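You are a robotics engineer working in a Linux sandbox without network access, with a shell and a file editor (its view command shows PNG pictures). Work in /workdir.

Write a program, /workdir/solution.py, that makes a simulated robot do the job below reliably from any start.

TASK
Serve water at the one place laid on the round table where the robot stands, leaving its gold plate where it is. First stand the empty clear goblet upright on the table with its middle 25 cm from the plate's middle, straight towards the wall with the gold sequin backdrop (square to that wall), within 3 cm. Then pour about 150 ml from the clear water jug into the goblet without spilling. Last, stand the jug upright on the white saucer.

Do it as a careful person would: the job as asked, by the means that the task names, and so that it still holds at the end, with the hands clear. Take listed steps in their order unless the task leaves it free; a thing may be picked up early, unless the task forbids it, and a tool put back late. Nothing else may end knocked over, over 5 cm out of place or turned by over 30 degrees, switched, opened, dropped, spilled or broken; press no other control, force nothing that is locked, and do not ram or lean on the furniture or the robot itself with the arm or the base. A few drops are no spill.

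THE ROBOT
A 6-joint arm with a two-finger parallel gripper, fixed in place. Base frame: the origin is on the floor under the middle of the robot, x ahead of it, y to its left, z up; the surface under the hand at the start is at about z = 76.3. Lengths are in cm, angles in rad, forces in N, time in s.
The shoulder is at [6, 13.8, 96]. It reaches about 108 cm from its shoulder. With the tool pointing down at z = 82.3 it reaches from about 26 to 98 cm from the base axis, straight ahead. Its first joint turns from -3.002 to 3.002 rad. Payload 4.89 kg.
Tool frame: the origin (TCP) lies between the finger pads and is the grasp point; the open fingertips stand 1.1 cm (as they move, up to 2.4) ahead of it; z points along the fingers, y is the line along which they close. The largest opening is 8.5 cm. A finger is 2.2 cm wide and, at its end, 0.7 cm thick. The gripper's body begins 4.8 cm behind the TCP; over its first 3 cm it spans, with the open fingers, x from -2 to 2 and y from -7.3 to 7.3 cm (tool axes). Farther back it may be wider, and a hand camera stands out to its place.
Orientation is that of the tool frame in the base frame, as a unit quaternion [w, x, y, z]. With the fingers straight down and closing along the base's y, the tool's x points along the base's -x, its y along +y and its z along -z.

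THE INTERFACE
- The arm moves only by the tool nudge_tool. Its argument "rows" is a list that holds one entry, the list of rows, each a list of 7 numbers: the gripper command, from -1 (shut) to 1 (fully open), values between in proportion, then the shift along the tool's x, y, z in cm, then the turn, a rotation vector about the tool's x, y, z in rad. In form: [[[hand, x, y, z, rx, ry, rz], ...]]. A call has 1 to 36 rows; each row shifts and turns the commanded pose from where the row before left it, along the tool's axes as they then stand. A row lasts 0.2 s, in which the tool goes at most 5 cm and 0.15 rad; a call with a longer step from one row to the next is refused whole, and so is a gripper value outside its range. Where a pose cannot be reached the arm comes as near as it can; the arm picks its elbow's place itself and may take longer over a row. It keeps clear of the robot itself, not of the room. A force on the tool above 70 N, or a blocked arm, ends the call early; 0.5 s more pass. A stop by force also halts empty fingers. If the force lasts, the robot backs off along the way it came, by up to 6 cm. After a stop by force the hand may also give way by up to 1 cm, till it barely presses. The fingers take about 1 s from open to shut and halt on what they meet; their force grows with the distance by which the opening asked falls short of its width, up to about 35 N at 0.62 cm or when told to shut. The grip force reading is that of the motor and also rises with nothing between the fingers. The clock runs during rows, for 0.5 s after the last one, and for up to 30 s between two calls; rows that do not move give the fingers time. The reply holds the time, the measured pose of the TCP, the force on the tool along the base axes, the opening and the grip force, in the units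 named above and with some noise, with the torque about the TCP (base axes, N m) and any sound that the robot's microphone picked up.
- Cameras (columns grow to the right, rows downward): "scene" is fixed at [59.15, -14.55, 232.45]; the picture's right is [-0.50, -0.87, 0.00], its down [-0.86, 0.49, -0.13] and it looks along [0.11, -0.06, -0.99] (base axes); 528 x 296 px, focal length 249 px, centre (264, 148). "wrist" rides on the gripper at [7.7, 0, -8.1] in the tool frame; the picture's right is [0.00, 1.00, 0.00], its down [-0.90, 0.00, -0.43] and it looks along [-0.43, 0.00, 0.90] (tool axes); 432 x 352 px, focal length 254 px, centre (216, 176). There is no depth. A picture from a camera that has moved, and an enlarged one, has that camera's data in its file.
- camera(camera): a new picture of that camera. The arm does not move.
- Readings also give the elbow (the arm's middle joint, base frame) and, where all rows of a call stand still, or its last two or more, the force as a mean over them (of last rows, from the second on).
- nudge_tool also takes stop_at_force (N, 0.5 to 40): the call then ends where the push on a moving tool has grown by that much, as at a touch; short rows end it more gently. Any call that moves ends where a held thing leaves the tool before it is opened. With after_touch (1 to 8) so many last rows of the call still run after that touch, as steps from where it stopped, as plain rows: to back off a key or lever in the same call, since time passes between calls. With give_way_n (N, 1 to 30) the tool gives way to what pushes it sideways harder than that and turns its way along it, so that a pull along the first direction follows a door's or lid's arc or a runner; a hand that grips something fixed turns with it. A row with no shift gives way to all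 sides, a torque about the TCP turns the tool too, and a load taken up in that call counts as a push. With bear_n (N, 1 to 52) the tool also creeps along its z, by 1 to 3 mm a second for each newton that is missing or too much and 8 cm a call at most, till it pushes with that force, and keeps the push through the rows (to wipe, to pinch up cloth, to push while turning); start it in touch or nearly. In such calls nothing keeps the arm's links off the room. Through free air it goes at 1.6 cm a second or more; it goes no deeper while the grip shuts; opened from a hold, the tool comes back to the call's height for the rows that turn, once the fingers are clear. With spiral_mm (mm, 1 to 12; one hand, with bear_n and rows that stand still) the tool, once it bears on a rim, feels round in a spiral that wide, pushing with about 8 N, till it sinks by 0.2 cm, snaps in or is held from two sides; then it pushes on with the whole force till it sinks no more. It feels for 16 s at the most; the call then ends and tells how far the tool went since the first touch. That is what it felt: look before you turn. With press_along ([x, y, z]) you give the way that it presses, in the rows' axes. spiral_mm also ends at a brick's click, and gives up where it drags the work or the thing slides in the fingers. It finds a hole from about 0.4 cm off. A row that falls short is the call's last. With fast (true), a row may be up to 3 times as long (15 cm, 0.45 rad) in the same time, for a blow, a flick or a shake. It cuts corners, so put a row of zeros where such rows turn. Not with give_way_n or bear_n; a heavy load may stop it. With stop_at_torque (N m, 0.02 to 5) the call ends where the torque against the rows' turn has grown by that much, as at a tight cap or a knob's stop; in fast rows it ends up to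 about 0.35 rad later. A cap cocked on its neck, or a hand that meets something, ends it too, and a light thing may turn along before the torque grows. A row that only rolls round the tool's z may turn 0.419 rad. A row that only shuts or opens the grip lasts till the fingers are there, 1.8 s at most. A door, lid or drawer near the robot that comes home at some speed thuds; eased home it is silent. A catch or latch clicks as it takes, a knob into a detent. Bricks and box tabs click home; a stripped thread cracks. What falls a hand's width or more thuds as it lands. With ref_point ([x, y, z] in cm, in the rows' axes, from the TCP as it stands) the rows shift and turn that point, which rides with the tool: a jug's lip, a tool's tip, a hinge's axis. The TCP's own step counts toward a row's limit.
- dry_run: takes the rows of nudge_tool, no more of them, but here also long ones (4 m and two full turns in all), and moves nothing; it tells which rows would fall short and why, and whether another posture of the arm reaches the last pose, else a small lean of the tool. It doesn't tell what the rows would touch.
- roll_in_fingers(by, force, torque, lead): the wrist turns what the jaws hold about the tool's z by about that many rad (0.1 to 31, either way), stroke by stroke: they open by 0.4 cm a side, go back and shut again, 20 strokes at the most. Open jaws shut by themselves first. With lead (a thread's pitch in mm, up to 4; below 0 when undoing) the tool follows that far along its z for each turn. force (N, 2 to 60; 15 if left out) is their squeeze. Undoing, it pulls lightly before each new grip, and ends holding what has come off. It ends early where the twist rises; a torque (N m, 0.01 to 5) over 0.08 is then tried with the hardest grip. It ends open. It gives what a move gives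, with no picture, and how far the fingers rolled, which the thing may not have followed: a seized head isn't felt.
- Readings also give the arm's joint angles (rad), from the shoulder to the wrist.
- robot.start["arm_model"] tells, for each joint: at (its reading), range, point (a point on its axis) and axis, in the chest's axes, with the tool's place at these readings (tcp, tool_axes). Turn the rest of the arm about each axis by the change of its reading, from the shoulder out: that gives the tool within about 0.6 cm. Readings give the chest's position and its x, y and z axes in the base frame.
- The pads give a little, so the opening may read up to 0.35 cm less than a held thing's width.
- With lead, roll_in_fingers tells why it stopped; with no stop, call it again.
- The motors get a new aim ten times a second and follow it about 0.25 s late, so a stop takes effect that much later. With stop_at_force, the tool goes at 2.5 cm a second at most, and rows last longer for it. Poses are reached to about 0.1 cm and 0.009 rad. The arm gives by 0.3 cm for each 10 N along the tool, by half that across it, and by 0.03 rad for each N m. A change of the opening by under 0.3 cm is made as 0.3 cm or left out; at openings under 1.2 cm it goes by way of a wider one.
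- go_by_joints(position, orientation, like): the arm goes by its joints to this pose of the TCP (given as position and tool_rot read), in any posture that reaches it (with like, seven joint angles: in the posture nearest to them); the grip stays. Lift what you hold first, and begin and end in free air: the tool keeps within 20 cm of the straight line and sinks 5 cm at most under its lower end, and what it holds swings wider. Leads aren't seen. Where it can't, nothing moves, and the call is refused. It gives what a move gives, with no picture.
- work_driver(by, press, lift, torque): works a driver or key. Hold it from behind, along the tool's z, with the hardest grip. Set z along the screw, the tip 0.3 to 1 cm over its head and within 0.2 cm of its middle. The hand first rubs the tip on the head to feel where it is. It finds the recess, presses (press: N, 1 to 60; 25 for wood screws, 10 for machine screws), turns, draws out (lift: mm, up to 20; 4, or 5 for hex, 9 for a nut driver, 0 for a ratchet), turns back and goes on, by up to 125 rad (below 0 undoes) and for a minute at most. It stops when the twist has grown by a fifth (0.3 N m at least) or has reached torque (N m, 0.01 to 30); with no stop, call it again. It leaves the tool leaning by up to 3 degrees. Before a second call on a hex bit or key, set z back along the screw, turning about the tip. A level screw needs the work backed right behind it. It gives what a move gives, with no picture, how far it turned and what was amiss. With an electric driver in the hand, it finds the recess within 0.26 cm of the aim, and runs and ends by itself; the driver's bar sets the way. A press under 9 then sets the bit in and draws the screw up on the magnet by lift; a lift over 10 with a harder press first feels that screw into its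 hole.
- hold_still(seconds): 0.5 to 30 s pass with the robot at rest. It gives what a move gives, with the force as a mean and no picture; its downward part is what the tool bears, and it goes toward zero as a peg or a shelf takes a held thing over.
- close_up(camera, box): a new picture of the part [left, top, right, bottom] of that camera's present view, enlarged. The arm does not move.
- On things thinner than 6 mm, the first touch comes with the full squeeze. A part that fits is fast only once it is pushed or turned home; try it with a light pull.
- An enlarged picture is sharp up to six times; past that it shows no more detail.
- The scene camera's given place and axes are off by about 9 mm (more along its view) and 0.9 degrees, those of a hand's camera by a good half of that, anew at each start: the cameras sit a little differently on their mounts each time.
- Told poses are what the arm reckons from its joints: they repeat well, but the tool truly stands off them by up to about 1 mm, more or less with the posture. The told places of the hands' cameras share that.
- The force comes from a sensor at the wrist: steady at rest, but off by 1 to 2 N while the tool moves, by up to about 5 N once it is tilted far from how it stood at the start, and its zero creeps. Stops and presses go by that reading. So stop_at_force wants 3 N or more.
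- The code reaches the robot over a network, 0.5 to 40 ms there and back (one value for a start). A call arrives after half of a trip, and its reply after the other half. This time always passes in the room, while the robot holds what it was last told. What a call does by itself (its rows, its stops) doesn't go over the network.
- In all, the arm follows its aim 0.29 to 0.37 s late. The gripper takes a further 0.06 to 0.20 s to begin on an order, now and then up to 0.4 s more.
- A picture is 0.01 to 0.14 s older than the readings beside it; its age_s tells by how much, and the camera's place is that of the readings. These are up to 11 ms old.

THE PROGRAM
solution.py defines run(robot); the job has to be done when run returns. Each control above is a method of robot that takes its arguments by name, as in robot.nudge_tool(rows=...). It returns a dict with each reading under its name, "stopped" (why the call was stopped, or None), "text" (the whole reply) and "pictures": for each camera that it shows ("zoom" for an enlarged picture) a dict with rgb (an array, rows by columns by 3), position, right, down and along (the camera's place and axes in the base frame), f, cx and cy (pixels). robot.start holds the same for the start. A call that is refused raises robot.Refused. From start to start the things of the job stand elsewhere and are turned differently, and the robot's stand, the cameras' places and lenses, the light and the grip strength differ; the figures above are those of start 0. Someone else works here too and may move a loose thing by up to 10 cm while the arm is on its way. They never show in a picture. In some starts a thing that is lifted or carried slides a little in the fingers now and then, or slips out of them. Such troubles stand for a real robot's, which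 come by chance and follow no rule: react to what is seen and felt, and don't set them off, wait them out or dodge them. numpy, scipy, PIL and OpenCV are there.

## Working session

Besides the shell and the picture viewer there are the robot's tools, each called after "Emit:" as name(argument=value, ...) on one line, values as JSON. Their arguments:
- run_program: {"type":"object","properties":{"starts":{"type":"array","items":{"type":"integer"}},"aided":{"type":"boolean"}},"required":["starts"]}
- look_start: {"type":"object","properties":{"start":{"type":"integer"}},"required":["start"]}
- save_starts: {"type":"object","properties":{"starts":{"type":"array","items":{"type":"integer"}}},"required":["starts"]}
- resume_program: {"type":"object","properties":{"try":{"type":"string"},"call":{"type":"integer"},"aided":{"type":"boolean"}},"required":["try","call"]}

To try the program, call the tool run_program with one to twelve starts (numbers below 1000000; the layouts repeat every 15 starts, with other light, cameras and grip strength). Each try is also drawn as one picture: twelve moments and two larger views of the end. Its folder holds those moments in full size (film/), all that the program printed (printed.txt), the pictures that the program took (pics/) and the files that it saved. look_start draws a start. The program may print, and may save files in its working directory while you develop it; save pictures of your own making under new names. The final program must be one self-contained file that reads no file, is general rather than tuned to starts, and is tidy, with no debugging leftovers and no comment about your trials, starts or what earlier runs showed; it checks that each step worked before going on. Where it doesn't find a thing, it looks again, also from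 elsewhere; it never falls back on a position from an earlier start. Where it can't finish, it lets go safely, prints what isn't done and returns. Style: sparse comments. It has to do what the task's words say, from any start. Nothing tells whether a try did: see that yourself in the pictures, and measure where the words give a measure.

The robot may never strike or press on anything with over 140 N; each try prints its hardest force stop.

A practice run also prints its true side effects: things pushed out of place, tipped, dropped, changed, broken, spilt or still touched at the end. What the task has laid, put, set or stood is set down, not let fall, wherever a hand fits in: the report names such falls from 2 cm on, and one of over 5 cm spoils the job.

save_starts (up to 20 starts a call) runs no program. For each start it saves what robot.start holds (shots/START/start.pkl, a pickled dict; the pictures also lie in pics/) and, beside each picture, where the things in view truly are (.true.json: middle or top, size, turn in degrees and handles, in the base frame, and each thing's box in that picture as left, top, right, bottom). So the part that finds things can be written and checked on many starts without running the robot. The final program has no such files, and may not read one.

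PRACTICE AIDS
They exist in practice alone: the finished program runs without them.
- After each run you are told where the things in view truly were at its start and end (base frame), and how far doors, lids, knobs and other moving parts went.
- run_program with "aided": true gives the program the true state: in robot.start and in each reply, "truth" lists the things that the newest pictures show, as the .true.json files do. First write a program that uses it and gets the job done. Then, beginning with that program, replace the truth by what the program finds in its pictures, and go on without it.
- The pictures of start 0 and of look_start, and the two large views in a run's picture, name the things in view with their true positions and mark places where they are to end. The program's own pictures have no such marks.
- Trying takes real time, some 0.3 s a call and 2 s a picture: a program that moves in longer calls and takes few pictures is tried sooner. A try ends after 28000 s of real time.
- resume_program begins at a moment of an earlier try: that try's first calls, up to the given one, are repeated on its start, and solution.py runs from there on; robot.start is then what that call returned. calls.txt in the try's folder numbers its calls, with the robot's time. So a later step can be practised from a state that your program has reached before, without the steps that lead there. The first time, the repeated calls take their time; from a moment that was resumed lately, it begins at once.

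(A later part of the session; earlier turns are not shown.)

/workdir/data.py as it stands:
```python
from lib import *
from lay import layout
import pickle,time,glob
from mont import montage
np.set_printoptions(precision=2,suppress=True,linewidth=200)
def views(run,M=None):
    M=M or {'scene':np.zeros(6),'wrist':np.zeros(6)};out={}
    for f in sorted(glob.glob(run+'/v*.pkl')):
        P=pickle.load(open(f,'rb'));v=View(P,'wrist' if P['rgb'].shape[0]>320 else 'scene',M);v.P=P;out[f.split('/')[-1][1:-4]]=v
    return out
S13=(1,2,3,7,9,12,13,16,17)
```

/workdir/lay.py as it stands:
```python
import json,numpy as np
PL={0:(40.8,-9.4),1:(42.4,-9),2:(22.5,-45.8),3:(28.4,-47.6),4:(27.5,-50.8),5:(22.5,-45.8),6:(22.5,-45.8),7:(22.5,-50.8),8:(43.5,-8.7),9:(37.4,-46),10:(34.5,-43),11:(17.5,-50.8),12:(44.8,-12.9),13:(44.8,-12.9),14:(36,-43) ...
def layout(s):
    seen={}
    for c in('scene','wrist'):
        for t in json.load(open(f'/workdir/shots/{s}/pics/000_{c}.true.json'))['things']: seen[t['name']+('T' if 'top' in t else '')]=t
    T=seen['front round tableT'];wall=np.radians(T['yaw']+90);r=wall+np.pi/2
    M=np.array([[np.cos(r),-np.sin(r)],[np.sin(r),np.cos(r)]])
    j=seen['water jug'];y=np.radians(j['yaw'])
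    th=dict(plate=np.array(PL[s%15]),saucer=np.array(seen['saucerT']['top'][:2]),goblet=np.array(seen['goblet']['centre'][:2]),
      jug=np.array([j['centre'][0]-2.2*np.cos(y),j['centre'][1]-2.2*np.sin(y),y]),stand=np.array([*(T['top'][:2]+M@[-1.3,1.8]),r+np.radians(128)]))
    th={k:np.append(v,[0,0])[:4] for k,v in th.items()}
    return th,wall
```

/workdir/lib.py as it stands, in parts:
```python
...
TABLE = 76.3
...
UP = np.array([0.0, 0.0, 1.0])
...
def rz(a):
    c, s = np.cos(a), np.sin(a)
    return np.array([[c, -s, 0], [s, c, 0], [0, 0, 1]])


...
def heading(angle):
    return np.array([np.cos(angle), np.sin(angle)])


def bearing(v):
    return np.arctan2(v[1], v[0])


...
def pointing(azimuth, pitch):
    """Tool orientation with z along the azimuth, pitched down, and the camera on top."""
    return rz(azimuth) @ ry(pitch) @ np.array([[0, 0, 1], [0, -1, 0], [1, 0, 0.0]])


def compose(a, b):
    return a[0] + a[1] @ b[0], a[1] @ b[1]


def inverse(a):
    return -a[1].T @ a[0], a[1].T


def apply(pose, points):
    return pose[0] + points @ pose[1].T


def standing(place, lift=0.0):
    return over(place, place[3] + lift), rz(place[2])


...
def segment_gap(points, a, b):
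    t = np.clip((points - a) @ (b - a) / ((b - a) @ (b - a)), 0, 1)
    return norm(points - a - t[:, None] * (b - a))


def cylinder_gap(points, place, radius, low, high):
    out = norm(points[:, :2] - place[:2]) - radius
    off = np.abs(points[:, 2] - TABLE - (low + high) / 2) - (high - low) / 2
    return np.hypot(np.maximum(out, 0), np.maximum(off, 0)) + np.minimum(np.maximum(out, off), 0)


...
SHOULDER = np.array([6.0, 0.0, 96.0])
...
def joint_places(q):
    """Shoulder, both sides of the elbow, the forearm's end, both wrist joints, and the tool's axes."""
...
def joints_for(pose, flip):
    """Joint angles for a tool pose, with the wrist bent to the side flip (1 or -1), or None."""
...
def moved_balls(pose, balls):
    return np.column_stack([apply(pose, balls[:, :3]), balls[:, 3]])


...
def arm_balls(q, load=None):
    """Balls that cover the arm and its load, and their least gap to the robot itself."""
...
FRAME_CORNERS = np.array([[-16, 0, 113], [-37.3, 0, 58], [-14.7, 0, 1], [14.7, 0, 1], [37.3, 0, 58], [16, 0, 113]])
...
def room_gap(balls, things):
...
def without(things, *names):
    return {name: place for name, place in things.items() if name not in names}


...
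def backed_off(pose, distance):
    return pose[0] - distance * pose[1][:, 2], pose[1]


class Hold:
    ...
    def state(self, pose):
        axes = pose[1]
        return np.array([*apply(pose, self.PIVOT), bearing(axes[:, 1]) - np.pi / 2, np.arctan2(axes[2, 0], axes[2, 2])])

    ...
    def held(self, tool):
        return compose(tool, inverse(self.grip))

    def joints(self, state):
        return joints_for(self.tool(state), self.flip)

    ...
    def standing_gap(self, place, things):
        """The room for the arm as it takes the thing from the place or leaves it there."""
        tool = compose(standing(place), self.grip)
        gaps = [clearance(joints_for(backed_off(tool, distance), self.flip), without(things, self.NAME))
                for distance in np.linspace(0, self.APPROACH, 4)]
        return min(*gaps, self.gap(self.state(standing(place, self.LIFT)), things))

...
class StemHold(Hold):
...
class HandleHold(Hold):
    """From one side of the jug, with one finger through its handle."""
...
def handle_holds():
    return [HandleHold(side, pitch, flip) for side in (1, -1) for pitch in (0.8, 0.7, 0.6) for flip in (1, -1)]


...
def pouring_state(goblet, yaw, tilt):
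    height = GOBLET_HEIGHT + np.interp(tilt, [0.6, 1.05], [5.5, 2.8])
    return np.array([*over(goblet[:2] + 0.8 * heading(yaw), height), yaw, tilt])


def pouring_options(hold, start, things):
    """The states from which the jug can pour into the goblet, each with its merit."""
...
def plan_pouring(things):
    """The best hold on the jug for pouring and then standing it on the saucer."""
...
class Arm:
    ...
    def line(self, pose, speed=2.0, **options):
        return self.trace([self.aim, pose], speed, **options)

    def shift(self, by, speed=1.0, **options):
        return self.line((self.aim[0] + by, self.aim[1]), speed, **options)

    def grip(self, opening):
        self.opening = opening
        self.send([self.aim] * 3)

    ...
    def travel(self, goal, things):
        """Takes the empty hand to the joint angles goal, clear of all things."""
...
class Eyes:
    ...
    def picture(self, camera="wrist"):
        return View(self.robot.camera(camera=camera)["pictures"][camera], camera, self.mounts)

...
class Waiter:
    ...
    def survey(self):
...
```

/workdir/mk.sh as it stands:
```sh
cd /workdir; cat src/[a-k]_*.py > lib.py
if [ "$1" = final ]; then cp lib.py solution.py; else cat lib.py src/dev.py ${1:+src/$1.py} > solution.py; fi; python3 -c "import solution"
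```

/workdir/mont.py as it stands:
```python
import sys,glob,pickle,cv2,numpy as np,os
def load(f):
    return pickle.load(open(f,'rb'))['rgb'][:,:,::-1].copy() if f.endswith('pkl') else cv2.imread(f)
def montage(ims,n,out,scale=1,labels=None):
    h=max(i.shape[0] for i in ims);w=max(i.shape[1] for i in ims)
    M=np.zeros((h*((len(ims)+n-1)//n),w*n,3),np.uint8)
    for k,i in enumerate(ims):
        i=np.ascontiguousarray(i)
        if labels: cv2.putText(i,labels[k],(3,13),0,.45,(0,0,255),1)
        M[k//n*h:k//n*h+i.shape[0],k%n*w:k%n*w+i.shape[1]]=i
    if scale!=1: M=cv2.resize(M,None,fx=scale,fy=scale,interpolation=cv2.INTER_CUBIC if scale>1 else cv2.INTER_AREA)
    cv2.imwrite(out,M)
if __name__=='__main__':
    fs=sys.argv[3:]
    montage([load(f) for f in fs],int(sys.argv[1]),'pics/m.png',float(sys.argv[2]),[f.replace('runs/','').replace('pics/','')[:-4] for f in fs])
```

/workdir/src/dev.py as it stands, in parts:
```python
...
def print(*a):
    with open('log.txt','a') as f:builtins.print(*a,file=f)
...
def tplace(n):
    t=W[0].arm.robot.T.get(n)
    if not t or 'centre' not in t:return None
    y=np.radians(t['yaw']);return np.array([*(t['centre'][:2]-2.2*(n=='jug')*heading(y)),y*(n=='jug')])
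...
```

```bash
cd /workdir; for s in 6 3 2; do echo "== $s"; cut -c1-130 runs/016_start$s/log.txt | grep -v MOVED; done
```

```text
== 6
CASE 11 0.6 0.4 (-1, 1) short 0.0
   shut  w 1.47 g 24.6 tilt 0 yaw 1 handle [ 0.27  0.13 -0.18] F [0.09 0.06 0.08]
   lift  w 2.24 g 25.0 tilt 17 yaw 7 handle [-0.37  0.3  -0.26] F [  2.62   1.35 -16.09]
   shake w 2.72 g 24.9 tilt 8 yaw 10 handle [-0.71  0.39 -0.23] F [  2.68   1.49 -15.08]
CASE 11 0.6 -0.5 (-1, 1) short 0.0
   shut  w 1.44 g 24.8 tilt 0 yaw -0 handle [ 0.16  0.03 -0.25] F [ 0.25 -0.03  0.13]
   lift  w 2.27 g 24.2 tilt 17 yaw 3 handle [-0.37  0.28 -0.43] F [  2.29   0.45 -16.21]
   shake w 2.53 g 24.7 tilt 6 yaw 7 handle [-0.58  0.33 -0.3 ] F [  2.72   0.66 -16.23]
CASE 11 0.8 0.4 (-1, 1) short 0.0
   shut  w 1.47 g 25.0 tilt 0 yaw 1 handle [ 0.13  0.27 -0.37] F [ 0.15 -0.1   0.02]
   lift  w 2.11 g 24.7 tilt 12 yaw 11 handle [-0.23  0.48 -0.4 ] F [  4.12  -0.03 -17.05]
   shake w 2.4 g 25.1 tilt 5 yaw 14 handle [-0.5   0.5  -0.42] F [  3.84   0.5  -16.19]
CASE 11 0.8 -0.3 (-1, 1) short 0.0
   shut  w 1.47 g 25.1 tilt 0 yaw 1 handle [ 0.17  0.42 -0.36] F [-0.02 -0.12  0.06]
   lift  w 2.08 g 24.7 tilt 12 yaw 10 handle [-0.34  0.59 -0.37] F [  1.92   0.16 -17.83]
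   shake w 2.5 g 25.1 tilt 6 yaw 14 handle [-0.6   0.73 -0.34] F [  1.66   0.69 -17.05]
skip 1.0 0.4
   extra@ 80 {'the forearm leant on something, up to 19 N': ''}
   extra@ 81 {'the forearm leant on something, up to 14 N': ''}
CASE 13 0.6 -1.2 (-1, 1) short 0.0
   shut  w 1.73 g 24.9 tilt 0 yaw -4 handle [ 0.21  1.08 -0.39] F [ 0.    0.09 -0.04]
   lift  w 1.92 g 24.9 tilt 18 yaw 5 handle [ 0.07  1.12 -0.5 ] F [  5.15  -0.85 -20.96]
   shake w 2.53 g 24.8 tilt 10 yaw 8 handle [-0.14  1.15 -0.62] F [  4.96  -0.67 -20.41]
   extra@ 93 {'the forearm leant on something, up to 42 N': '', 'hardest press of base, trunk or arm so far': '39 N'}
   extra@ 94 {'the forearm leant on something, up to 24 N': '', 'hardest press of base, trunk or arm so far': '39 N'}
   extra@ 95 {'the forearm leant on something, up to 18 N': '', 'hardest press of base, trunk or arm so far': '39 N'}
skip 0.6 -2
   extra@ 97 {'out of reach, approached as far as the arm can': "row 5 (row 5: the arm would meet the robot's body; short by 1.2 c
the arm fell short of its aim
   extra@ 98 {'out of reach, approached as far as the arm can': "row 1 (row 1: the arm would meet the robot's body; short by 0.5 c
the arm fell short of its aim
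skip 0.6 -2.8
skip 0 -2.5
== 3
CASE 11 0.6 0.4 (1, 1) short 0.0
   shut  w 1.49 g 26.5 tilt 0 yaw 0 handle [ 0.3   0.14 -0.11] F [ 0.03 -0.06  0.08]
   lift  w 2.08 g 27.0 tilt 14 yaw 6 handle [-0.29  0.3  -0.14] F [ -2.08  -1.21 -15.78]
   shake w 2.39 g 26.9 tilt 6 yaw 9 handle [-0.49  0.34 -0.14] F [ -2.71  -1.46 -15.22]
CASE 11 0.6 -0.5 (1, 1) short 0.0
   shut  w 1.49 g 26.5 tilt 0 yaw 0 handle [ 0.23  0.18 -0.15] F [-0.24  0.11  0.02]
   lift  w 2.05 g 26.7 tilt 13 yaw 4 handle [-0.31  0.32 -0.18] F [ -3.88  -0.61 -16.23]
   shake w 2.11 g 26.4 tilt 3 yaw 6 handle [-0.4   0.34 -0.16] F [ -4.57  -0.92 -15.29]
CASE 11 0.8 0.4 (1, 1) short 0.0
   shut  w 1.49 g 26.6 tilt 0 yaw 0 handle [ 0.17  0.26 -0.26] F [-0.27 -0.08  0.02]
   lift  w 1.83 g 26.2 tilt 8 yaw 8 handle [-0.1   0.46 -0.22] F [ -3.    -1.49 -15.85]
   shake w 2.11 g 26.9 tilt 4 yaw 12 handle [-0.33  0.43 -0.26] F [ -3.52  -1.56 -15.55]
CASE 11 0.8 -0.3 (1, -1) short 0.0
   shut  w 1.49 g 26.6 tilt 0 yaw 0 handle [ 0.12  0.26 -0.3 ] F [-0.02 -0.1   0.03]
   lift  w 1.89 g 26.7 tilt 8 yaw 8 handle [-0.14  0.44 -0.28] F [ -3.75  -2.   -17.67]
   shake w 1.95 g 26.5 tilt 2 yaw 10 handle [-0.18  0.49 -0.29] F [ -4.3   -1.82 -16.81]
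CASE 11 1.0 0.4 (1, -1) short 0.0
   shut  w 1.52 g 27.1 tilt 0 yaw 0 handle [ 0.22  0.45 -0.31] F [-0.03  0.02  0.  ]
   lift  w 1.71 g 27.0 tilt 5 yaw 9 handle [-0.02  0.52 -0.32] F [ -3.35  -2.3  -17.33]
   shake w 1.8 g 26.9 tilt 1 yaw 10 handle [-0.01  0.58 -0.31] F [ -3.47  -2.35 -16.88]
CASE 13 0.6 -1.2 (1, -1) short 0.0
   shut  w 1.67 g 26.5 tilt 0 yaw 0 handle [ 0.14  0.67 -0.3 ] F [-0.06 -0.05 -0.01]
   lift  w 2.11 g 25.8 tilt 16 yaw 0 handle [ 0.16  0.74 -0.73] F [ -2.29  -2.99 -15.68]
   shake w 2.2 g 26.6 tilt 5 yaw 5 handle [-0.03  0.82 -0.73] F [ -2.86  -2.83 -15.18]
CASE 13 0.6 -2 (1, -1) short 0.0
   shut  w 1.67 g 25.7 tilt 0 yaw 0 handle [ 0.23  0.79 -0.34] F [ 0.   -0.02  0.02]
   lift  w 1.83 g 24.1 tilt 16 yaw 6 handle [-0.02  0.78 -0.43] F [ -0.97  -3.07 -16.29]
   shake w 2.17 g 23.8 tilt 4 yaw 12 handle [-0.17  0.89 -0.21] F [ -1.69  -2.5  -15.64]
CASE 13 0.3 -2 (1, -1) short 0.0
   shut  w 1.55 g 25.9 tilt 0 yaw 0 handle [ 0.13  0.96 -0.42] F [ 0.04  0.01 -0.04]
   lift  w 2.17 g 23.4 tilt 19 yaw 4 handle [ 0.03  0.79 -0.34] F [ -0.23  -3.14 -15.24]
   shake w 2.51 g 23.6 tilt 7 yaw 6 handle [-0.09  0.81 -0.23] F [ -0.39  -2.97 -14.46]
CASE 13 0.3 -2.8 (1, -1) short 0.0
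   shut  w 1.64 g 22.6 tilt 0 yaw 0 handle [ 0.14  1.03 -0.48] F [-0.02  0.01 -0.05]
   lift  w 2.23 g 17.5 tilt 19 yaw 8 handle [ 0.    0.85 -0.39] F [ -1.1   -2.59 -15.09]
   shake w 2.73 g 16.3 tilt 9 yaw 12 handle [-0.09  0.76 -0.17] F [ -1.04  -2.95 -14.44]
   extra@ 171 {'out of reach, approached as far as the arm can': "row 1 (row 1: the arm can't take that pose from this posture; sh
CASE 13 0.6 -2.8 (1, -1) short 0.0
   shut  w 1.55 g 26.0 tilt 0 yaw 0 handle [ 0.02  1.21 -0.69] F [-0.05 -0.04  0.01]
   lift  w 1.92 g 22.5 tilt 12 yaw 11 handle [-0.19  1.33 -0.61] F [ -0.79  -3.67 -15.19]
   shake w 2.11 g 22.7 tilt 4 yaw 13 handle [-0.23  1.33 -0.57] F [ -1.31  -3.7  -14.71]
== 2
CASE 11 0.6 0.4 (1, 1) short 0.0
   shut  w 1.48 g 29.6 tilt 0 yaw 0 handle [ 0.25  0.2  -0.12] F [0.04 0.08 0.04]
   lift  w 1.84 g 30.0 tilt 10 yaw 4 handle [-0.18  0.31 -0.14] F [ -2.83  -0.61 -15.35]
   shake w 2.12 g 30.5 tilt 6 yaw 7 handle [-0.34  0.44 -0.17] F [ -3.14  -0.57 -14.17]
CASE 11 0.6 -0.5 (1, 1) short 0.0
   shut  w 1.48 g 29.3 tilt 0 yaw 1 handle [ 0.23  0.29 -0.19] F [-0.02  0.03  0.03]
   lift  w 1.76 g 29.8 tilt 8 yaw 3 handle [-0.04  0.35 -0.16] F [ -2.34  -0.72 -15.71]
   shake w 1.91 g 29.8 tilt 4 yaw 5 handle [-0.26  0.43 -0.15] F [ -1.52  -0.49 -15.12]
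CASE 11 0.8 0.4 (1, 1) short 0.0
   shut  w 1.48 g 30.1 tilt 0 yaw 0 handle [ 0.21  0.13 -0.31] F [-0.05  0.    0.01]
   lift  w 1.66 g 29.8 tilt 4 yaw 6 handle [ 0.07  0.22 -0.24] F [ -3.21  -0.17 -16.33]
   shake w 1.84 g 29.9 tilt 3 yaw 8 handle [-0.04  0.28 -0.26] F [ -3.92  -0.48 -15.82]
CASE 11 0.8 -0.3 (1, 1) short 0.0
   shut  w 1.48 g 30.0 tilt 0 yaw 0 handle [ 0.24  0.3  -0.31] F [-0.29  0.    0.03]
   lift  w 1.58 g 29.5 tilt 4 yaw 7 handle [ 0.01  0.45 -0.24] F [ -3.49  -1.1  -16.75]
   shake w 1.76 g 29.6 tilt 3 yaw 8 handle [-0.1   0.43 -0.24] F [ -3.39  -1.25 -15.74]
CASE 11 1.0 0.4 (1, -1) short 0.0
   shut  w 1.48 g 30.3 tilt 0 yaw 0 handle [ 0.17  0.51 -0.27] F [-0.02 -0.03  0.05]
   lift  w 1.55 g 29.7 tilt 3 yaw 10 handle [ 0.05  0.58 -0.21] F [ -4.5   -0.87 -16.41]
   shake w 1.55 g 29.9 tilt 1 yaw 10 handle [ 0.1   0.6  -0.25] F [ -4.04  -1.38 -16.38]
CASE 13 0.6 -1.2 (1, -1) short 0.0
   shut  w 1.66 g 29.6 tilt 0 yaw 0 handle [ 0.21  0.38 -0.22] F [-0.04  0.03  0.02]
   lift  w 1.87 g 27.2 tilt 13 yaw 5 handle [ 0.06  0.32 -0.17] F [ -1.27  -1.2  -14.81]
   shake w 2.12 g 26.9 tilt 4 yaw 10 handle [ 0.04  0.42 -0.02] F [ -1.74  -1.58 -15.2 ]
   stop@ 119 stopped in row 28: the force on the tool changed by as much as was asked; the commanded pose now lies on the row's li
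CASE 13 0.6 -2 (1, -1) short 1.3
   shut  w 1.69 g 29.9 tilt 0 yaw 0 handle [ 0.13  1.19 -0.61] F [-0.02  0.   -0.01]
   lift  w 1.87 g 28.6 tilt 14 yaw 0 handle [ 0.06  1.21 -0.59] F [ -3.02  -1.63 -14.94]
   shake w 2.09 g 29.4 tilt 5 yaw -1 handle [-0.12  1.31 -0.58] F [ -3.18  -1.69 -14.84]
CASE 13 0.3 -2 (1, -1) short 0.0
   shut  w 1.76 g 22.4 tilt 0 yaw -1 handle [ 0.21 -0.03 -0.07] F [ 0.01  0.11 -0.02]
   lift  w 2.05 g 21.0 tilt 18 yaw 7 handle [0.02 0.   0.09] F [ -1.88  -0.01 -13.29]
   shake w 2.52 g 19.3 tilt 8 yaw 11 handle [-0.01 -0.05  0.15] F [ -2.49  -0.86 -13.36]
   extra@ 152 {'out of reach, approached as far as the arm can': "row 1 (row 1: the arm can't take that pose from this posture; sh
CASE 13 0.3 -2.8 (1, -1) short 0.0
   shut  w 1.19 g 24.6 tilt 0 yaw -2 handle [ 0.13  0.16 -0.18] F [-0.16  0.01 -0.11]
   lift  w 1.8 g 21.7 tilt 13 yaw 5 handle [ 0.17  0.2  -0.06] F [ -2.07  -0.63 -12.67]
   shake w 2.12 g 20.2 tilt 7 yaw 7 handle [ 0.15  0.25 -0.1 ] F [ -2.63  -1.46 -12.93]
CASE 13 0.6 -2.8 (1, -1) short 0.0
   shut  w 1.55 g 27.5 tilt 0 yaw 2 handle [ 0.16  0.74 -0.3 ] F [-0.03  0.03 -0.01]
   lift  w 2.12 g 20.7 tilt 15 yaw 16 handle [-0.15  0.9  -0.19] F [ -2.08  -2.51 -12.83]
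   shake w 2.41 g 19.4 tilt 7 yaw 18 handle [-0.29  0.9  -0.18] F [ -1.44  -2.07 -12.72]
CASE 13 0 -2.5 (1, -1) short 0.0
   shut  w 1.51 g 23.6 tilt 0 yaw -2 handle [ 0.1   0.4  -0.33] F [-0.1   0.04  0.06]
   lift  w 1.91 g 21.5 tilt 13 yaw -2 handle [ 0.11  0.13 -0.47] F [ -1.38  -0.7  -12.85]
   shake w 2.27 g 19.7 tilt 6 yaw 0 handle [ 0.12  0.06 -0.31] F [ -1.23   0.24 -12.2 ]
```

```bash
cd /workdir && cat > k0.py <<'E'
from data import *
for f in sorted(glob.glob('runs/016_start6/v*.pkl'))[-9:]:
    P=pickle.load(open(f,'rb'));q=joints_for(P['tool'],1);print(f[-28:],q,arm_balls(q)[1].round(1),room_gap(arm_balls(q)[0],without(P['things'],'jug')).round(1),[p.round(0) for p in joint_places(q)[0][2:]])
E
python3 k0.py; python3 mont.py 2 1.2 $(ls runs/016_start6/film/* | tail -2)
cat > src/x5.py <<'E'
CASES=[(10.8,.25,0,8.5),(10.8,.25,0,8.5),(4.4,.2,.3,6),(4.4,.2,.3,6),(3.5,.45,.9,6)]
def run(robot):
    w=Waiter(robot);a=w.arm;w.survey();th=w.things
    def T():
        w.eyes.picture();return a.robot.T['goblet']
    for z,pitch,d,op in CASES:
        w.eyes.picture('scene');p=np.append(tplace('goblet'),0);p[2]=bearing(p[:2]-SHOULDER[:2])+.1;th['goblet']=p
        if a.robot.T['goblet']['tilt']>5:return
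        h=StemHold(pitch,-1);ax=pointing(0,pitch);h.grip=(z*UP-d*ax[:,2],ax);P=compose(standing(p),h.grip)
        print('CASE',z,pitch,h.standing_gap(p,th))
        a.opening=op;a.travel(joints_for(backed_off(P,9),-1),th);a.line(P,1);a.grip(0)
        def rep(tag):
            t=T();print(f'   {tag} t {a.reply["time"]} w {a.width} g {a.reply["gripper_force"]} tilt {t["tilt"]}',rz(-p[2])@(t['centre']-apply(h.held(a.pose),7.4*UP)));return t['tilt']
        rep('shut');a.shift(1.2*UP,.6);rep('up');a.shift(1.8*UP,.6);rep('up')
        for k in(-1,-1,1,1):a.shift(k*6*rz(p[2])[:,1]-k*-2*rz(p[2])[:,0],1.5);t=rep('mv')
        if t>15:return
        a.line((P[0]-.5*UP,P[1]),.15,stop_at_force=3.5);a.grip(op);a.line(backed_off(a.aim,9),1)
E
sh mk.sh x5
```

```text
tart6/v058_scene_0.8_0.4.pkl [-0.43  0.94  0.93  2.    2.39 -2.21] 5.0 15.2 [array([ 37., -14., 121.]), array([ 71., -30., 110.]), array([ 77., -18., 110.]), array([ 86., -22., 111.])]
art6/v065_wrist_0.8_-0.3.pkl [-0.52  1.1   0.77  1.91  2.4  -2.09] 4.9 8.1 [array([ 39., -19., 115.]), array([ 71., -37., 103.]), array([ 78., -26., 103.]), array([ 87., -31., 104.])]
art6/v068_wrist_0.8_-0.3.pkl [-0.52  1.06  0.74  1.85  2.39 -2.09] 4.9 12.5 [array([ 38., -18., 117.]), array([ 71., -37., 108.]), array([ 78., -26., 108.]), array([ 87., -31., 108.])]
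art6/v072_wrist_0.8_-0.3.pkl [-0.51  1.2   0.45  1.48  2.46 -2.06] 4.2 11.6 [array([ 41., -19., 112.]), array([ 75., -38., 108.]), array([ 81., -27., 108.]), array([ 90., -31., 107.])]
art6/v077_scene_0.8_-0.3.pkl [-0.44  1.08  0.62  1.65  2.39 -1.96] 4.9 14.7 [array([ 40., -16., 116.]), array([ 75., -32., 111.]), array([ 81., -20., 111.]), array([ 90., -24., 110.])]
art6/v084_wrist_0.6_-1.2.pkl [-0.51  1.1   0.85  2.14  2.54 -1.91] 3.6 10.8 [array([ 39., -18., 115.]), array([ 71., -36., 101.]), array([ 77., -24., 101.]), array([ 86., -29., 103.])]
art6/v087_wrist_0.6_-1.2.pkl [-0.51  1.05  0.85  2.13  2.53 -1.91] 3.7 15.2 [array([ 38., -18., 117.]), array([ 71., -36., 105.]), array([ 77., -24., 105.]), array([ 86., -29., 107.])]
art6/v091_wrist_0.6_-1.2.pkl [-0.5   1.19  0.51  1.57  2.59 -1.89] 3.1 13.8 [array([ 41., -19., 112.]), array([ 75., -37., 107.]), array([ 81., -26., 107.]), array([ 90., -30., 106.])]
art6/v096_scene_0.6_-1.2.pkl [-0.41  1.04  0.78  1.88  2.54 -1.74] 4.0 16.3 [array([ 40., -15., 117.]), array([ 74., -30., 108.]), array([ 80., -17., 108.]), array([ 89., -21., 108.])]
```

View /workdir/pics/m.png

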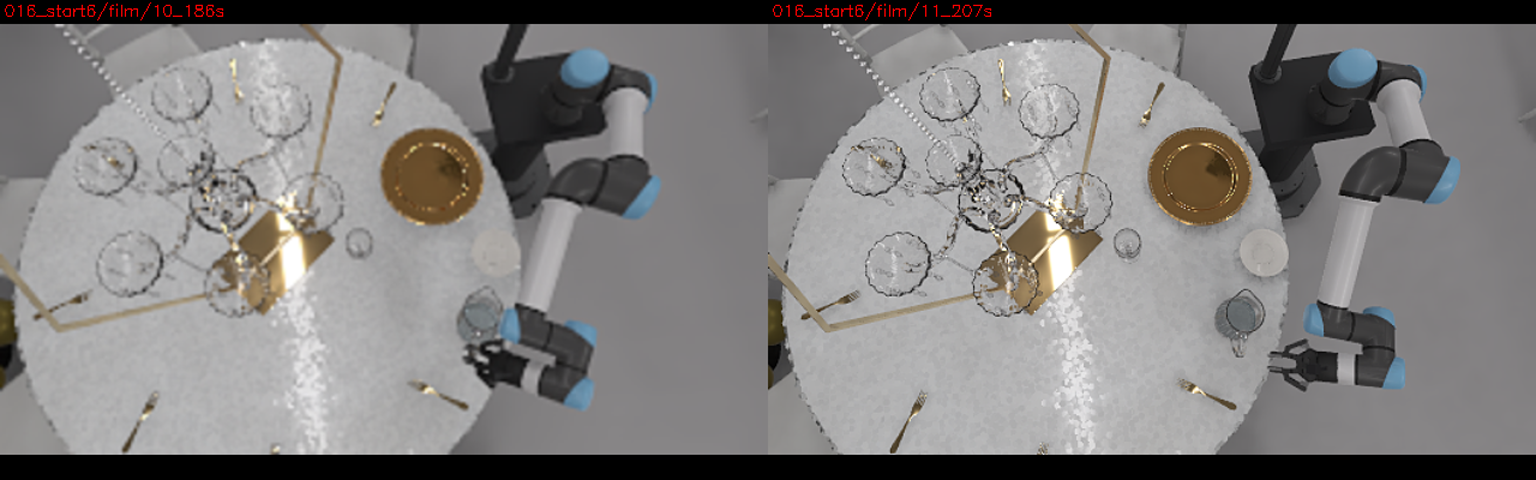

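Emit:
run_program(starts=[4,10], aided=true)

```text
start 4: the program ran to its end; ended at 161 s after 113 calls; force stops 0; side effects: goblet tipped; goblet is still touched; picture: runs/017_start4/film.png
truly, at the start (base frame, cm): goblet middle [48.0, -77.0, 83.7], turned 180.0 degrees; front round table top [45.0, -105.0, 76.3], turned 180.0 degrees; water jug middle [76.1, -56.3, 86.8], turned 3.0 degrees; saucer top [55.8, -39.9, 76.9], turned 71.0 degrees
truly, at the end (base frame, cm): goblet middle [49.2, -78.7, 84.9], turned -163.0 degrees; front round table top [45.0, -105.0, 76.3], turned 180.0 degrees; water jug middle [76.1, -56.3, 86.8], turned 3.0 degrees; saucer top [55.8, -39.9, 76.9], turned 71.0 degrees; charger plate middle [27.5, -50.8, 77.2], turned -180.0 degrees; flat-topped centrepiece stand middle [43.7, -103.2, 133.3], turned -142.0 degrees; saucer middle [55.8, -39.9, 77.3], turned 71.0 degrees
truly, parts that move: flat-topped stand chandelier turns from -35 (shut) to 35 (open) degrees: 0 at the start, 0 to 0 on the way, 0 at the end

start 10: the program ran to its end; ended at 168 s after 116 calls; force stops 0; side effects: none; picture: runs/017_start10/film.png
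truly, at the start (base frame, cm): goblet middle [43.0, -72.0, 83.7], turned 180.0 degrees; front round table top [40.0, -100.0, 76.3], turned 180.0 degrees; water jug middle [60.0, -60.4, 86.8], turned -90.0 degrees; saucer top [63.4, -36.4, 76.9], turned 72.0 degrees; charger plate middle [34.5, -43.0, 77.2], turned -180.0 degrees; saucer middle [63.4, -36.4, 77.3], turned 72.0 degrees
truly, at the end (base frame, cm): goblet middle [43.1, -72.2, 83.7], turned -179.0 degrees; front round table top [40.0, -100.0, 76.3], turned 180.0 degrees; water jug middle [60.0, -60.4, 86.8], turned -90.0 degrees; saucer top [63.4, -36.4, 76.9], turned 72.0 degrees; charger plate middle [34.5, -43.0, 77.2], turned -180.0 degrees; saucer middle [63.4, -36.4, 77.3], turned 72.0 degrees; flat-topped centrepiece stand middle [38.7, -98.2, 133.3], turned -142.0 degrees; fork middle [-4.8, -56.4, 77.1], turned -33.0 degrees
truly, parts that move: flat-topped stand chandelier turns from -35 (shut) to 35 (open) degrees: 0 at the start, 0 to 0 on the way, 0 at the end
```

```bash
cd /workdir; for s in 4 10; do echo "== $s"; cut -c1-130 runs/017_start$s/log.txt | grep -v stop@; done
```

```text
== 4
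[11 t=19] survey -89.5 [ 27.74 -50.88   0.     0.  ] [ 56.03 -39.85   0.     0.  ] [ 0.4  -0.02  0.  ] [ 0.22  0.11 -0.57]
CASE 10.8 0.25 4.999999999999997
   shut t 30.9 w 7.84 g 21.0 tilt 0 [ 0.   -0.07  0.08]
   up t 32.5 w 7.84 g 20.4 tilt 0 [-0.03 -0.07  0.08]
   up t 34.4 w 7.84 g 20.0 tilt 0 [ 0.03 -0.02  0.03]
!!MOVED goblet [48.1, -77.0, 86.7] -180.0 [41.9, -78.7, 86.6] 176.0 1 call 22
   mv t 36.5 w 7.77 g 19.3 tilt 0 [-0.03 -0.04 -0.06]
!!MOVED goblet [41.9, -78.7, 86.6] 176.0 [35.9, -80.5, 86.5] 176.0 0 call 24
   mv t 38.6 w 7.77 g 19.6 tilt 0 [-0.02  0.02 -0.09]
!!MOVED goblet [35.9, -80.5, 86.5] 176.0 [41.9, -78.7, 86.6] 176.0 0 call 26
   mv t 40.7 w 7.77 g 19.1 tilt 0 [-0.05 -0.06 -0.04]
!!MOVED goblet [41.9, -78.7, 86.6] 176.0 [48.0, -77.0, 86.6] 176.0 1 call 28
   mv t 42.8 w 7.77 g 19.2 tilt 1 [-0.06 -0.04 -0.03]
CASE 10.8 0.25 4.999999999999983
   shut t 59.6 w 7.77 g 20.8 tilt 0 [ 0.15 -0.   -0.01]
   up t 61.2 w 7.77 g 21.1 tilt 0 [ 0.13 -0.01 -0.08]
   up t 63.1 w 7.77 g 21.3 tilt 0 [ 0.12 -0.04 -0.02]
!!MOVED goblet [48.1, -77.1, 86.7] 175.0 [42.0, -78.8, 86.7] 175.0 0 call 43
   mv t 65.2 w 7.77 g 20.4 tilt 0 [ 0.14 -0.02  0.03]
!!MOVED goblet [42.0, -78.8, 86.7] 175.0 [35.9, -80.6, 86.7] 175.0 0 call 45
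   mv t 67.3 w 7.77 g 20.9 tilt 0 [ 0.08 -0.01 -0.02]
!!MOVED goblet [35.9, -80.5, 86.7] 175.0 [42.0, -78.8, 86.6] 175.0 0 call 47
   mv t 69.4 w 7.77 g 20.8 tilt 0 [ 0.1   0.   -0.04]
!!MOVED goblet [42.0, -78.8, 86.6] 175.0 [48.1, -77.1, 86.6] 175.0 0 call 49
   mv t 71.5 w 7.77 g 20.6 tilt 0 [ 0.15 -0.04 -0.05]
CASE 4.4 0.2 1.5533732851017898
   shut t 89.3 w 1.04 g 20.9 tilt 0 [ 0.   -0.03  0.04]
   up t 91.0 w 1.04 g 20.6 tilt 0 [ 0.03 -0.06  0.05]
   up t 92.8 w 1.04 g 20.9 tilt 0 [0.03 0.01 0.04]
!!MOVED goblet [48.2, -77.2, 86.7] 175.0 [42.1, -78.9, 86.7] 175.0 0 call 64
   mv t 94.9 w 1.04 g 20.7 tilt 0 [-0.03  0.02  0.02]
!!MOVED goblet [42.1, -78.9, 86.7] 175.0 [36.0, -80.6, 86.6] 175.0 0 call 66
   mv t 97.0 w 1.04 g 20.7 tilt 0 [-0.04 -0.01  0.01]
!!MOVED goblet [36.0, -80.6, 86.6] 175.0 [42.1, -78.9, 86.6] 175.0 0 call 68
   mv t 99.0 w 1.04 g 20.7 tilt 0 [-0.02  0.02 -0.03]
!!MOVED goblet [42.1, -78.9, 86.6] 175.0 [48.2, -77.2, 86.7] 175.0 0 call 70
   mv t 101.1 w 1.04 g 20.7 tilt 0 [ 0.   -0.03  0.05]
CASE 4.4 0.2 1.5533732851017898
   shut t 119.2 w 1.04 g 21.1 tilt 0 [ 0.03 -0.06  0.02]
   up t 120.9 w 1.04 g 21.5 tilt 0 [ 0.07 -0.05 -0.03]
   up t 122.8 w 1.04 g 21.1 tilt 0 [ 0.09  0.02 -0.05]
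!!MOVED goblet [48.3, -77.2, 86.6] 175.0 [42.2, -79.0, 86.6] 175.0 0 call 85
   mv t 124.8 w 1.04 g 21.0 tilt 0 [ 0.12 -0.01 -0.05]
!!MOVED goblet [42.2, -79.0, 86.6] 175.0 [36.0, -80.7, 86.7] 175.0 0 call 87
   mv t 126.9 w 1.04 g 20.4 tilt 0 [ 0.09 -0.08  0.02]
!!MOVED goblet [36.0, -80.7, 86.7] 175.0 [42.2, -78.9, 86.6] 180.0 0 call 89
   mv t 129.0 w 1.04 g 20.9 tilt 0 [ 0.05  0.05 -0.05]
!!MOVED goblet [42.2, -78.9, 86.6] 180.0 [48.2, -77.2, 86.6] 180.0 0 call 91
   mv t 131.1 w 1.04 g 20.2 tilt 0 [ 0.03 -0.01 -0.08]
CASE 3.5 0.45 2.391468980700111
   shut t 149.4 w 1.07 g 21.0 tilt 0 [0.16 0.04 0.03]
   up t 151.1 w 1.07 g 20.1 tilt 0 [ 0.2  -0.04  0.03]
   up t 153.0 w 1.04 g 21.2 tilt 0 [ 0.16 -0.03 -0.02]
!!MOVED goblet [48.2, -77.3, 86.7] -180.0 [43.1, -80.4, 84.9] -164.0 55 call 106
   mv t 155.1 w 1.0 g 20.7 tilt 55 [ 1.81  0.02 -1.78]
!!MOVED goblet [43.1, -80.4, 84.9] -164.0 [37.0, -82.1, 84.9] -164.0 55 call 108
   mv t 157.1 w 1.0 g 20.5 tilt 55 [ 1.83  0.01 -1.77]
!!MOVED goblet [37.0, -82.1, 84.9] -164.0 [43.0, -80.4, 84.9] -163.0 55 call 110
   mv t 159.2 w 1.0 g 20.9 tilt 55 [ 1.79 -0.04 -1.79]
!!MOVED goblet [43.0, -80.4, 84.9] -163.0 [49.2, -78.7, 84.9] -163.0 55 call 112
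   mv t 161.3 w 1.0 g 20.3 tilt 55 [ 1.82 -0.02 -1.8 ]
== 10
[11 t=19] survey -89.6 [ 34.59 -43.06   0.     0.  ] [ 0.13 -0.12  0.  ] [ 0.1  -0.22  0.  ] [ 0.18 -0.03 -0.85]
CASE 10.8 0.25 4.999999999999983
   shut t 30.3 w 7.83 g 39.0 tilt 0 [ 0.03  0.05 -0.07]
   up t 31.9 w 7.83 g 38.9 tilt 0 [ 0.02  0.06 -0.02]
   up t 33.7 w 7.83 g 39.3 tilt 0 [ 0.08 -0.01 -0.12]
!!MOVED goblet [43.0, -72.1, 86.6] 180.0 [36.8, -73.7, 86.7] 180.0 0 call 22
   mv t 35.7 w 7.83 g 38.8 tilt 0 [ 0.04 -0.04 -0.03]
!!MOVED goblet [36.8, -73.7, 86.7] 180.0 [30.7, -75.3, 86.6] 180.0 0 call 24
   mv t 37.8 w 7.83 g 38.9 tilt 0 [ 0.05 -0.03 -0.14]
!!MOVED goblet [30.7, -75.3, 86.6] 180.0 [36.9, -73.6, 86.6] 180.0 0 call 26
   mv t 39.8 w 7.83 g 39.1 tilt 0 [ 0.03  0.05 -0.14]
!!MOVED goblet [36.9, -73.6, 86.6] 180.0 [43.0, -72.0, 86.6] 180.0 0 call 28
   mv t 41.8 w 7.83 g 39.1 tilt 0 [-0.02  0.02 -0.09]
CASE 10.8 0.25 4.999999999999997
   shut t 58.4 w 7.83 g 39.0 tilt 0 [-0.01  0.06  0.02]
   up t 60.0 w 7.83 g 38.8 tilt 0 [-0.01  0.05 -0.05]
   up t 61.8 w 7.83 g 38.5 tilt 0 [-0.04  0.03 -0.01]
!!MOVED goblet [43.1, -72.1, 86.7] 180.0 [37.0, -73.7, 86.7] 180.0 0 call 43
   mv t 63.8 w 7.83 g 38.8 tilt 0 [-0.01  0.03  0.02]
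!!MOVED goblet [37.0, -73.7, 86.7] 180.0 [30.8, -75.1, 86.6] 177.0 1 call 45
   mv t 65.8 w 7.81 g 37.9 tilt 1 [-0.11  0.04 -0.06]
!!MOVED goblet [30.8, -75.1, 86.6] 177.0 [37.0, -73.6, 86.6] 177.0 1 call 47
   mv t 67.8 w 7.81 g 37.5 tilt 1 [-0.09  0.05 -0.09]
!!MOVED goblet [37.0, -73.6, 86.6] 177.0 [43.0, -72.0, 86.6] 177.0 1 call 49
   mv t 69.8 w 7.81 g 36.9 tilt 1 [-0.13 -0.01 -0.1 ]
CASE 4.4 0.2 1.147251981119858
   shut t 87.3 w 1.03 g 40.2 tilt 0 [ 0.03 -0.   -0.04]
   up t 88.9 w 1.03 g 40.0 tilt 0 [ 0.04 -0.04 -0.1 ]
   up t 90.7 w 1.03 g 39.5 tilt 0 [ 0.08  0.04 -0.12]
!!MOVED goblet [43.2, -72.2, 86.6] 177.0 [37.0, -73.8, 86.7] 177.0 0 call 64
   mv t 92.8 w 1.03 g 40.0 tilt 0 [ 0.03 -0.02 -0.03]
!!MOVED goblet [37.0, -73.8, 86.7] 177.0 [30.9, -75.3, 86.7] 177.0 0 call 66
   mv t 94.8 w 1.03 g 40.5 tilt 0 [ 0.07 -0.02 -0.15]
!!MOVED goblet [30.9, -75.4, 86.6] 177.0 [37.0, -73.8, 86.6] 177.0 0 call 68
   mv t 96.8 w 1.03 g 39.9 tilt 0 [ 0.05 -0.01 -0.08]
!!MOVED goblet [37.0, -73.8, 86.6] 177.0 [43.1, -72.1, 86.6] 177.0 0 call 70
   mv t 98.8 w 1.03 g 40.0 tilt 0 [-0.02 -0.01 -0.11]
CASE 4.4 0.2 1.147251981119858
   shut t 116.2 w 1.03 g 39.4 tilt 0 [0.07 0.03 0.05]
   up t 117.8 w 1.03 g 39.8 tilt 0 [-0.01  0.01  0.02]
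   up t 119.6 w 1.03 g 39.8 tilt 0 [ 0.07 -0.05  0.02]
!!MOVED goblet [43.1, -72.3, 86.7] 177.0 [37.0, -73.8, 86.7] 177.0 0 call 85
   mv t 121.6 w 1.03 g 39.6 tilt 0 [0.03 0.04 0.07]
!!MOVED goblet [37.0, -73.8, 86.7] 177.0 [30.9, -75.4, 86.7] 177.0 0 call 87
   mv t 123.6 w 1.03 g 40.5 tilt 0 [0.02 0.02 0.06]
!!MOVED goblet [30.9, -75.4, 86.7] 177.0 [37.0, -73.8, 86.7] 177.0 0 call 89
   mv t 125.6 w 1.03 g 40.1 tilt 0 [0.09 0.03 0.04]
!!MOVED goblet [37.0, -73.8, 86.7] 177.0 [43.1, -72.2, 86.7] 177.0 0 call 91
   mv t 127.7 w 1.03 g 39.9 tilt 0 [ 0.05 -0.02 -0.02]
CASE 3.5 0.45 2.391468980700111
   shut t 145.9 w 1.03 g 39.8 tilt 0 [0.01 0.   0.01]
   up t 147.5 w 1.03 g 39.9 tilt 0 [-0.01 -0.    0.05]
   up t 149.3 w 1.03 g 39.5 tilt 0 [ 0.01 -0.01  0.01]
!!MOVED goblet [43.1, -72.3, 86.7] 178.0 [37.0, -73.8, 86.8] -179.0 0 call 106
   mv t 151.3 w 1.03 g 39.8 tilt 0 [-0.01  0.03  0.03]
!!MOVED goblet [37.0, -73.8, 86.8] -179.0 [30.8, -75.4, 86.7] -179.0 0 call 108
   mv t 153.3 w 1.03 g 40.1 tilt 0 [-0.01 -0.04 -0.03]
!!MOVED goblet [30.8, -75.4, 86.7] -179.0 [37.1, -73.8, 86.7] -179.0 0 call 110
   mv t 155.4 w 1.03 g 40.1 tilt 0 [ 0.    0.07 -0.04]
!!MOVED goblet [37.1, -73.8, 86.7] -179.0 [43.1, -72.3, 86.7] -179.0 0 call 112
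   mv t 157.4 w 1.03 g 40.0 tilt 0 [-0.   -0.06  0.01]
```

```bash
cd /workdir && cat > k0.py <<'E'
from data import *
def last(s,pat='*'):
    return pickle.load(open(sorted(glob.glob(f'runs/015_start{s}/v*{pat}.pkl'))[-1],'rb'))
for s in (5,9):
    th=last(s)['things'];print(s,th)
    for h in handle_holds():
        st=h.state(standing(th['jug'],5));g=h.standing_gap(th['jug'],th)
        if g>-3:print(h.side,h.pitch,h.flip,round(g,1),[(round(m,1).item(),round(o[3],1).item()) for m,o in pouring_options(h,st,th)])
P=last(7);th=P['things'];h=plan_pouring(th);q0=[joints_for(P['tool'],f) for f in(1,-1)];print(q0,h.side,h.pitch,h.flip)
print(joints_for(backed_off(compose(standing(th['jug']),h.grip),9),h.flip))
E
python3 k0.py; python3 -c "
import pickle;m=pickle.load(open('/workdir/shots/0/start.pkl','rb'))['arm_model'];print([j['range'] for j in m['joints']] if 'joints' in m else m)"
```

```text
5 {'stand': array([ 38.7 , -96.5 ,   2.21,   0.  ]), 'plate': array([ 22.62, -45.57,   0.  ,   0.  ]), 'saucer': array([ 50.56, -33.81,   0.  ,   0.  ]), 'goblet': array([ 22.8 , -70.64,   0.  ,   0.  ]), 'jug': array([ 69.4 , -51.36,   1.85,   0.  ])}
1 0.8 1 4.6 []
1 0.7 1 4.6 []
-1 0.8 1 4.6 []
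-1 0.8 -1 4.6 []
-1 0.7 1 4.6 []
-1 0.7 -1 4.6 []
-1 0.6 1 4.6 []
-1 0.6 -1 4.6 []
9 {'stand': array([  43.3 , -102.1 ,    2.24,    0.  ]), 'plate': array([ 37.3 , -46.05,   0.  ,   0.  ]), 'saucer': array([ 66.57, -42.48,   0.  ,   0.  ]), 'goblet': array([ 37.24, -70.98,   0.  ,   0.  ]), 'jug': array([ 64.95, -63.14,  -1.58,   0.  ])}
1 0.8 1 -2.6 [(2.4, -3.1), (2.4, -3.0), (1.3, -2.9), (0.1, -2.8)]
1 0.7 1 -1.3 [(2.3, -3.2), (2.4, -3.1), (2.4, -3.0), (1.4, -2.9), (0.2, -2.8)]
1 0.6 1 0.0 [(2.3, -3.2), (2.4, -3.1), (2.4, -3.0), (1.4, -2.9), (0.2, -2.8)]
[array([-0.84,  0.08,  2.39,  3.49,  1.94, -2.92]), array([-0.84,  0.03,  1.9 , -0.19, -1.94,  0.23])] -1 0.8 1
[-0.67  0.82  1.11  1.84  2.39 -1.9 ]
{'at': [-0.00401, -0.02758, 0.0, 1.58249, 1.55526, 1.57062, 0.00017], 'range': [[-2.96706, 2.96706], [-1.65806, 1.95477], [0.0, 0.0], [0.03491, 2.86234], [-1.15192, 4.76475], [-2.96706, 2.96706], [-3.05433, 3.05433]], 'point': [[6.0, 0.0, 0.0], [6.06, 13.8, 0.0], [6.06, 13.8, 0.0], [4.83, 0.7, 42.48], [44.02, 0.55, 43.11], [44.07, 13.25, 43.11], [54.08, 13.21, 33.11]], 'axis': [[0.0, 0.0, 1.0], [0.004, 1.0, 0.0], [0.0, 0.0, 0.0], [0.004, 1.0, 0.0], [-0.004, -1.0, 0.0], [-1.0, 0.004, -0.0003], [0.0003, 0.0001, -1.0]], 'slides': [False, False, False, False, False, False, False], 'tcp': [54.08, 13.21, 18.91], 'tool_axes': [[-1.0, 0.0042, -0.0003], [0.0042, 1.0, 0.0001], [0.0003, 0.0001, -1.0]]}
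```

```bash
cd /workdir && cat > k0.py <<'E'
from data import *
import sys
def why(h,st,th):
    q=h.joints(st)
    if q is None:return -9,'-'
    balls,own=arm_balls(q,moved_balls(inverse(h.grip),h.BALLS))
    if own<0:return own,'o'
    p=balls[:,:3];r=balls[:,3];s=th['stand'];c=apply(standing(s),FRAME_CORNERS)
    g={'t':p[:,2]-TABLE,'c':cylinder_gap(p,s,19,23,45),'C':cylinder_gap(p,s,27,44,70),'f':np.min([segment_gap(p,a,b)-2 for a,b in zip(c,c[1:])],0),'p':cylinder_gap(p,th['plate'],16.7,0,1.8)}
    return min(((v-r).min(),k) for k,v in g.items())
for s in (5,9,0,4):
    th,w=layout(s);G=th['plate']+[*25*heading(w),0,0];print(s,G,th['stand'],th['jug'],'yaw from -3.1 by .1')
    for side in(1,-1):
      for flip in(1,-1):
        for pitch in(.9,.7,.5,.3):
            h=HandleHold(side,pitch,flip);o=''
            for yaw in np.arange(-3.1,3.15,.1):
                g,k=min(why(h,pouring_state(G,yaw,t),th) for t in(.7,1,1.25,1.5));o+=k if g<.5 else str(min(9,int(g)))
            print(f'{side:2} {flip:2} {pitch} {h.standing_gap(th["jug"],th):5.1f}',o)
E
python3 k0.py
```

```text
5 [ 22.5 -70.8   0.    0. ] [ 38.7  -98.2    8.52   0.  ] [ 69.23 -51.53   1.82   0.  ] yaw from -3.1 by .1
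 1  1 0.9   4.6 fffffffffffffffccccc-cc--------------------------Cffffffff---ff
 1  1 0.7  -inf oooooooooffffffcccc--c--------------------------CCf0111-----11o
 1  1 0.5  -inf oooooooooofffffc-------------------------------oC1222------33oo
 1  1 0.3  -inf oooooooooofff---------------------------------oCoo2-------333oo
 1 -1 0.9  -inf ffffffff----------------------------------------------------fff
 1 -1 0.7  -inf oooooofff----------------------------------------o--------f111o
 1 -1 0.5  -inf oooooooooo-------------------------------------ooo-------33332o
 1 -1 0.3  -inf oooooooooo------------------------------------oooo------333332o
-1  1 0.9   4.6 ---------------cccccccccccccccffff---fffoffffffff--------------
-1  1 0.7   4.6 -----------------ccccccccccccc01111----00ooooooooo-------------
-1  1 0.5   4.6 -----------------ccccccccccccc011222------oooooooooo-----------
-1  1 0.3   2.2 -------------------ccccccccccc0112223-------ooooooooo----------
-1 -1 0.9   4.6 ----------------------------ffffffff----------ff---------------
-1 -1 0.7   4.6 --------------------------Cccc01111111---------fff-------------
-1 -1 0.5   4.6 --------------------------cccc011222333-------ooofff-----------
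-1 -1 0.3   4.6 -------------------------ccccc0112223332------oooo110----------
9 [ 37.4 -71.    0.    0. ] [  43.7  -103.2     8.52    0.  ] [ 65.   -63.2   -1.57   0.  ] yaw from -3.1 by .1
 1  1 0.9  -3.3 321fffffffffffccccc-----------------------------------233344---
 1  1 0.7  -0.5 4321ffffffffcfcccc----------------------------------22233-----4
 1  1 0.5  -1.5 4321ffffffffcccccc-c-------------------------------2222------44
 1  1 0.3  -4.0 4321ffffffffcccc----------------------------------o22-------444
 1 -1 0.9  -inf 220fffff------------------------------------------------------1
 1 -1 0.7  -inf 4321fffff---------------------------------------------------444
 1 -1 0.5  -inf 4321ffffff-------------------------------------------------4444
 1 -1 0.3  -inf 4321fffffff---------------------------------------oo-----344444
-1  1 0.9  -inf ----------------------ccccc234444444---22221ffff---------------
-1  1 0.7  -inf ----------------------ccccc2344444444----222222fff-------------
-1  1 0.5  -inf -----------------------cccc23444444443------222220f------------
-1  1 0.3  -inf ------------------------ccc234444444433-------2222221----------
-1 -1 0.9  -inf --------------------------------3332ff-------------------------
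-1 -1 0.7  -inf ------------------------------344444432f--------f--------------
-1 -1 0.5  -inf -----------------------------444444443322-------221------------
-1 -1 0.3  -inf -----------------------------4444444433222------22222----------
0 [ 58.48 -27.08   0.     0.  ] [ 89.71 -42.05   3.02   0.  ] [76.54  1.26 -0.79  0.  ] yaw from -3.1 by .1
 1  1 0.9  -3.0 233---4433210fffffffffcccccccccccccccccCCCCCCCCCCCCCCCCCCC02222
 1  1 0.7  -0.6 2----4444444310fffffffccccccccccccccccccCCCCCCCCCCCCCCCCC022222
 1  1 0.5  -1.5 ----44444444321ffffffffc----cccccccccC---cccCCCCCCCCCCCC022222-
 1  1 0.3  -4.0 ---444444444321ffffff-----cccc-----------------CCCCCCCCoooo2---
 1 -1 0.9  -inf -----o2333210fffffff-------------------ccccccccccCoooooo-------
 1 -1 0.7  -inf ----44444444310ffffff---------------------cccccccoooooooo------
 1 -1 0.5  -inf ---444444444321ffffff------------------------cooooooooooo------
 1 -1 0.3  -inf -33444444444321fffff--------------------------oooooooooooo-----
-1  1 0.9  -inf fCCCCCCCCCCCCcccccccccccccccccccccc13444444---32222220fffffffff
-1  1 0.7  -inf fCCCCCCCCCCCCcccccc---occcccccccccc134444444---2222222220ffffff
-1  1 0.5  -inf 0CCCCCC-CCcccccccccC------ccccccccc134444444-----22222222222211
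-1  1 0.3  -inf 0ffCCC-------------C--------ccccccc13444444433-----222222222211
-1 -1 0.9  -inf fffoooo------------------------CCCCCC1334311-------------ffffff
-1 -1 0.7  -inf ffffoooo----------------------CCCCCC2444444433-----------210fff
-1 -1 0.5  -inf 0ffffooo----------------------ccccc134444444333---------2222221
-1 -1 0.3  -inf 0ffffooo----------------------ccccc1344444443332-------22222211
4 [ 27.5 -75.8   0.    0. ] [  43.7  -103.2     8.52    0.  ] [ 73.9  -56.42   0.05   0.  ] yaw from -3.1 by .1
 1  1 0.9  -inf fffffffffffffffc-------------------------------------fffff----f
 1  1 0.7  -inf 1110fffffffffffc-----------------------------------f1111-----11
 1  1 0.5  -inf 211100fffffffffc----------------------------------222-------322
 1  1 0.3  -inf 211100ffffffff-----------------------------------o2-------33322
 1 -1 0.9  -inf ffffff-------------------------------------------------------ff
 1 -1 0.7  -inf 1110ffff--------------------------------------------------of111
 1 -1 0.5  -inf 211100fff------------------------------------------------233322
 1 -1 0.3  -inf oooooofff----------------------------------------oo-----3333322
-1  1 0.9  -inf -------------------cccccccccccfffff---ffffffff-----------------
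-1  1 0.7   4.6 ------------------cccccccccccc01111----000ffffff---------------
-1  1 0.5   4.6 --------------------cccccccccc011222------2111ooo--------------
-1  1 0.3  -inf -----------------------ccccccc01122233-------oooooo------------
-1 -1 0.9  -inf -------------------------------fffff---------------------------
-1 -1 0.7  -inf -----------------------------c01111111--------f----------------
-1 -1 0.5  -inf ----------------------------cc0112223332------00f--------------
-1 -1 0.3  -inf ----------------------------cc01122233322-----22211------------
```

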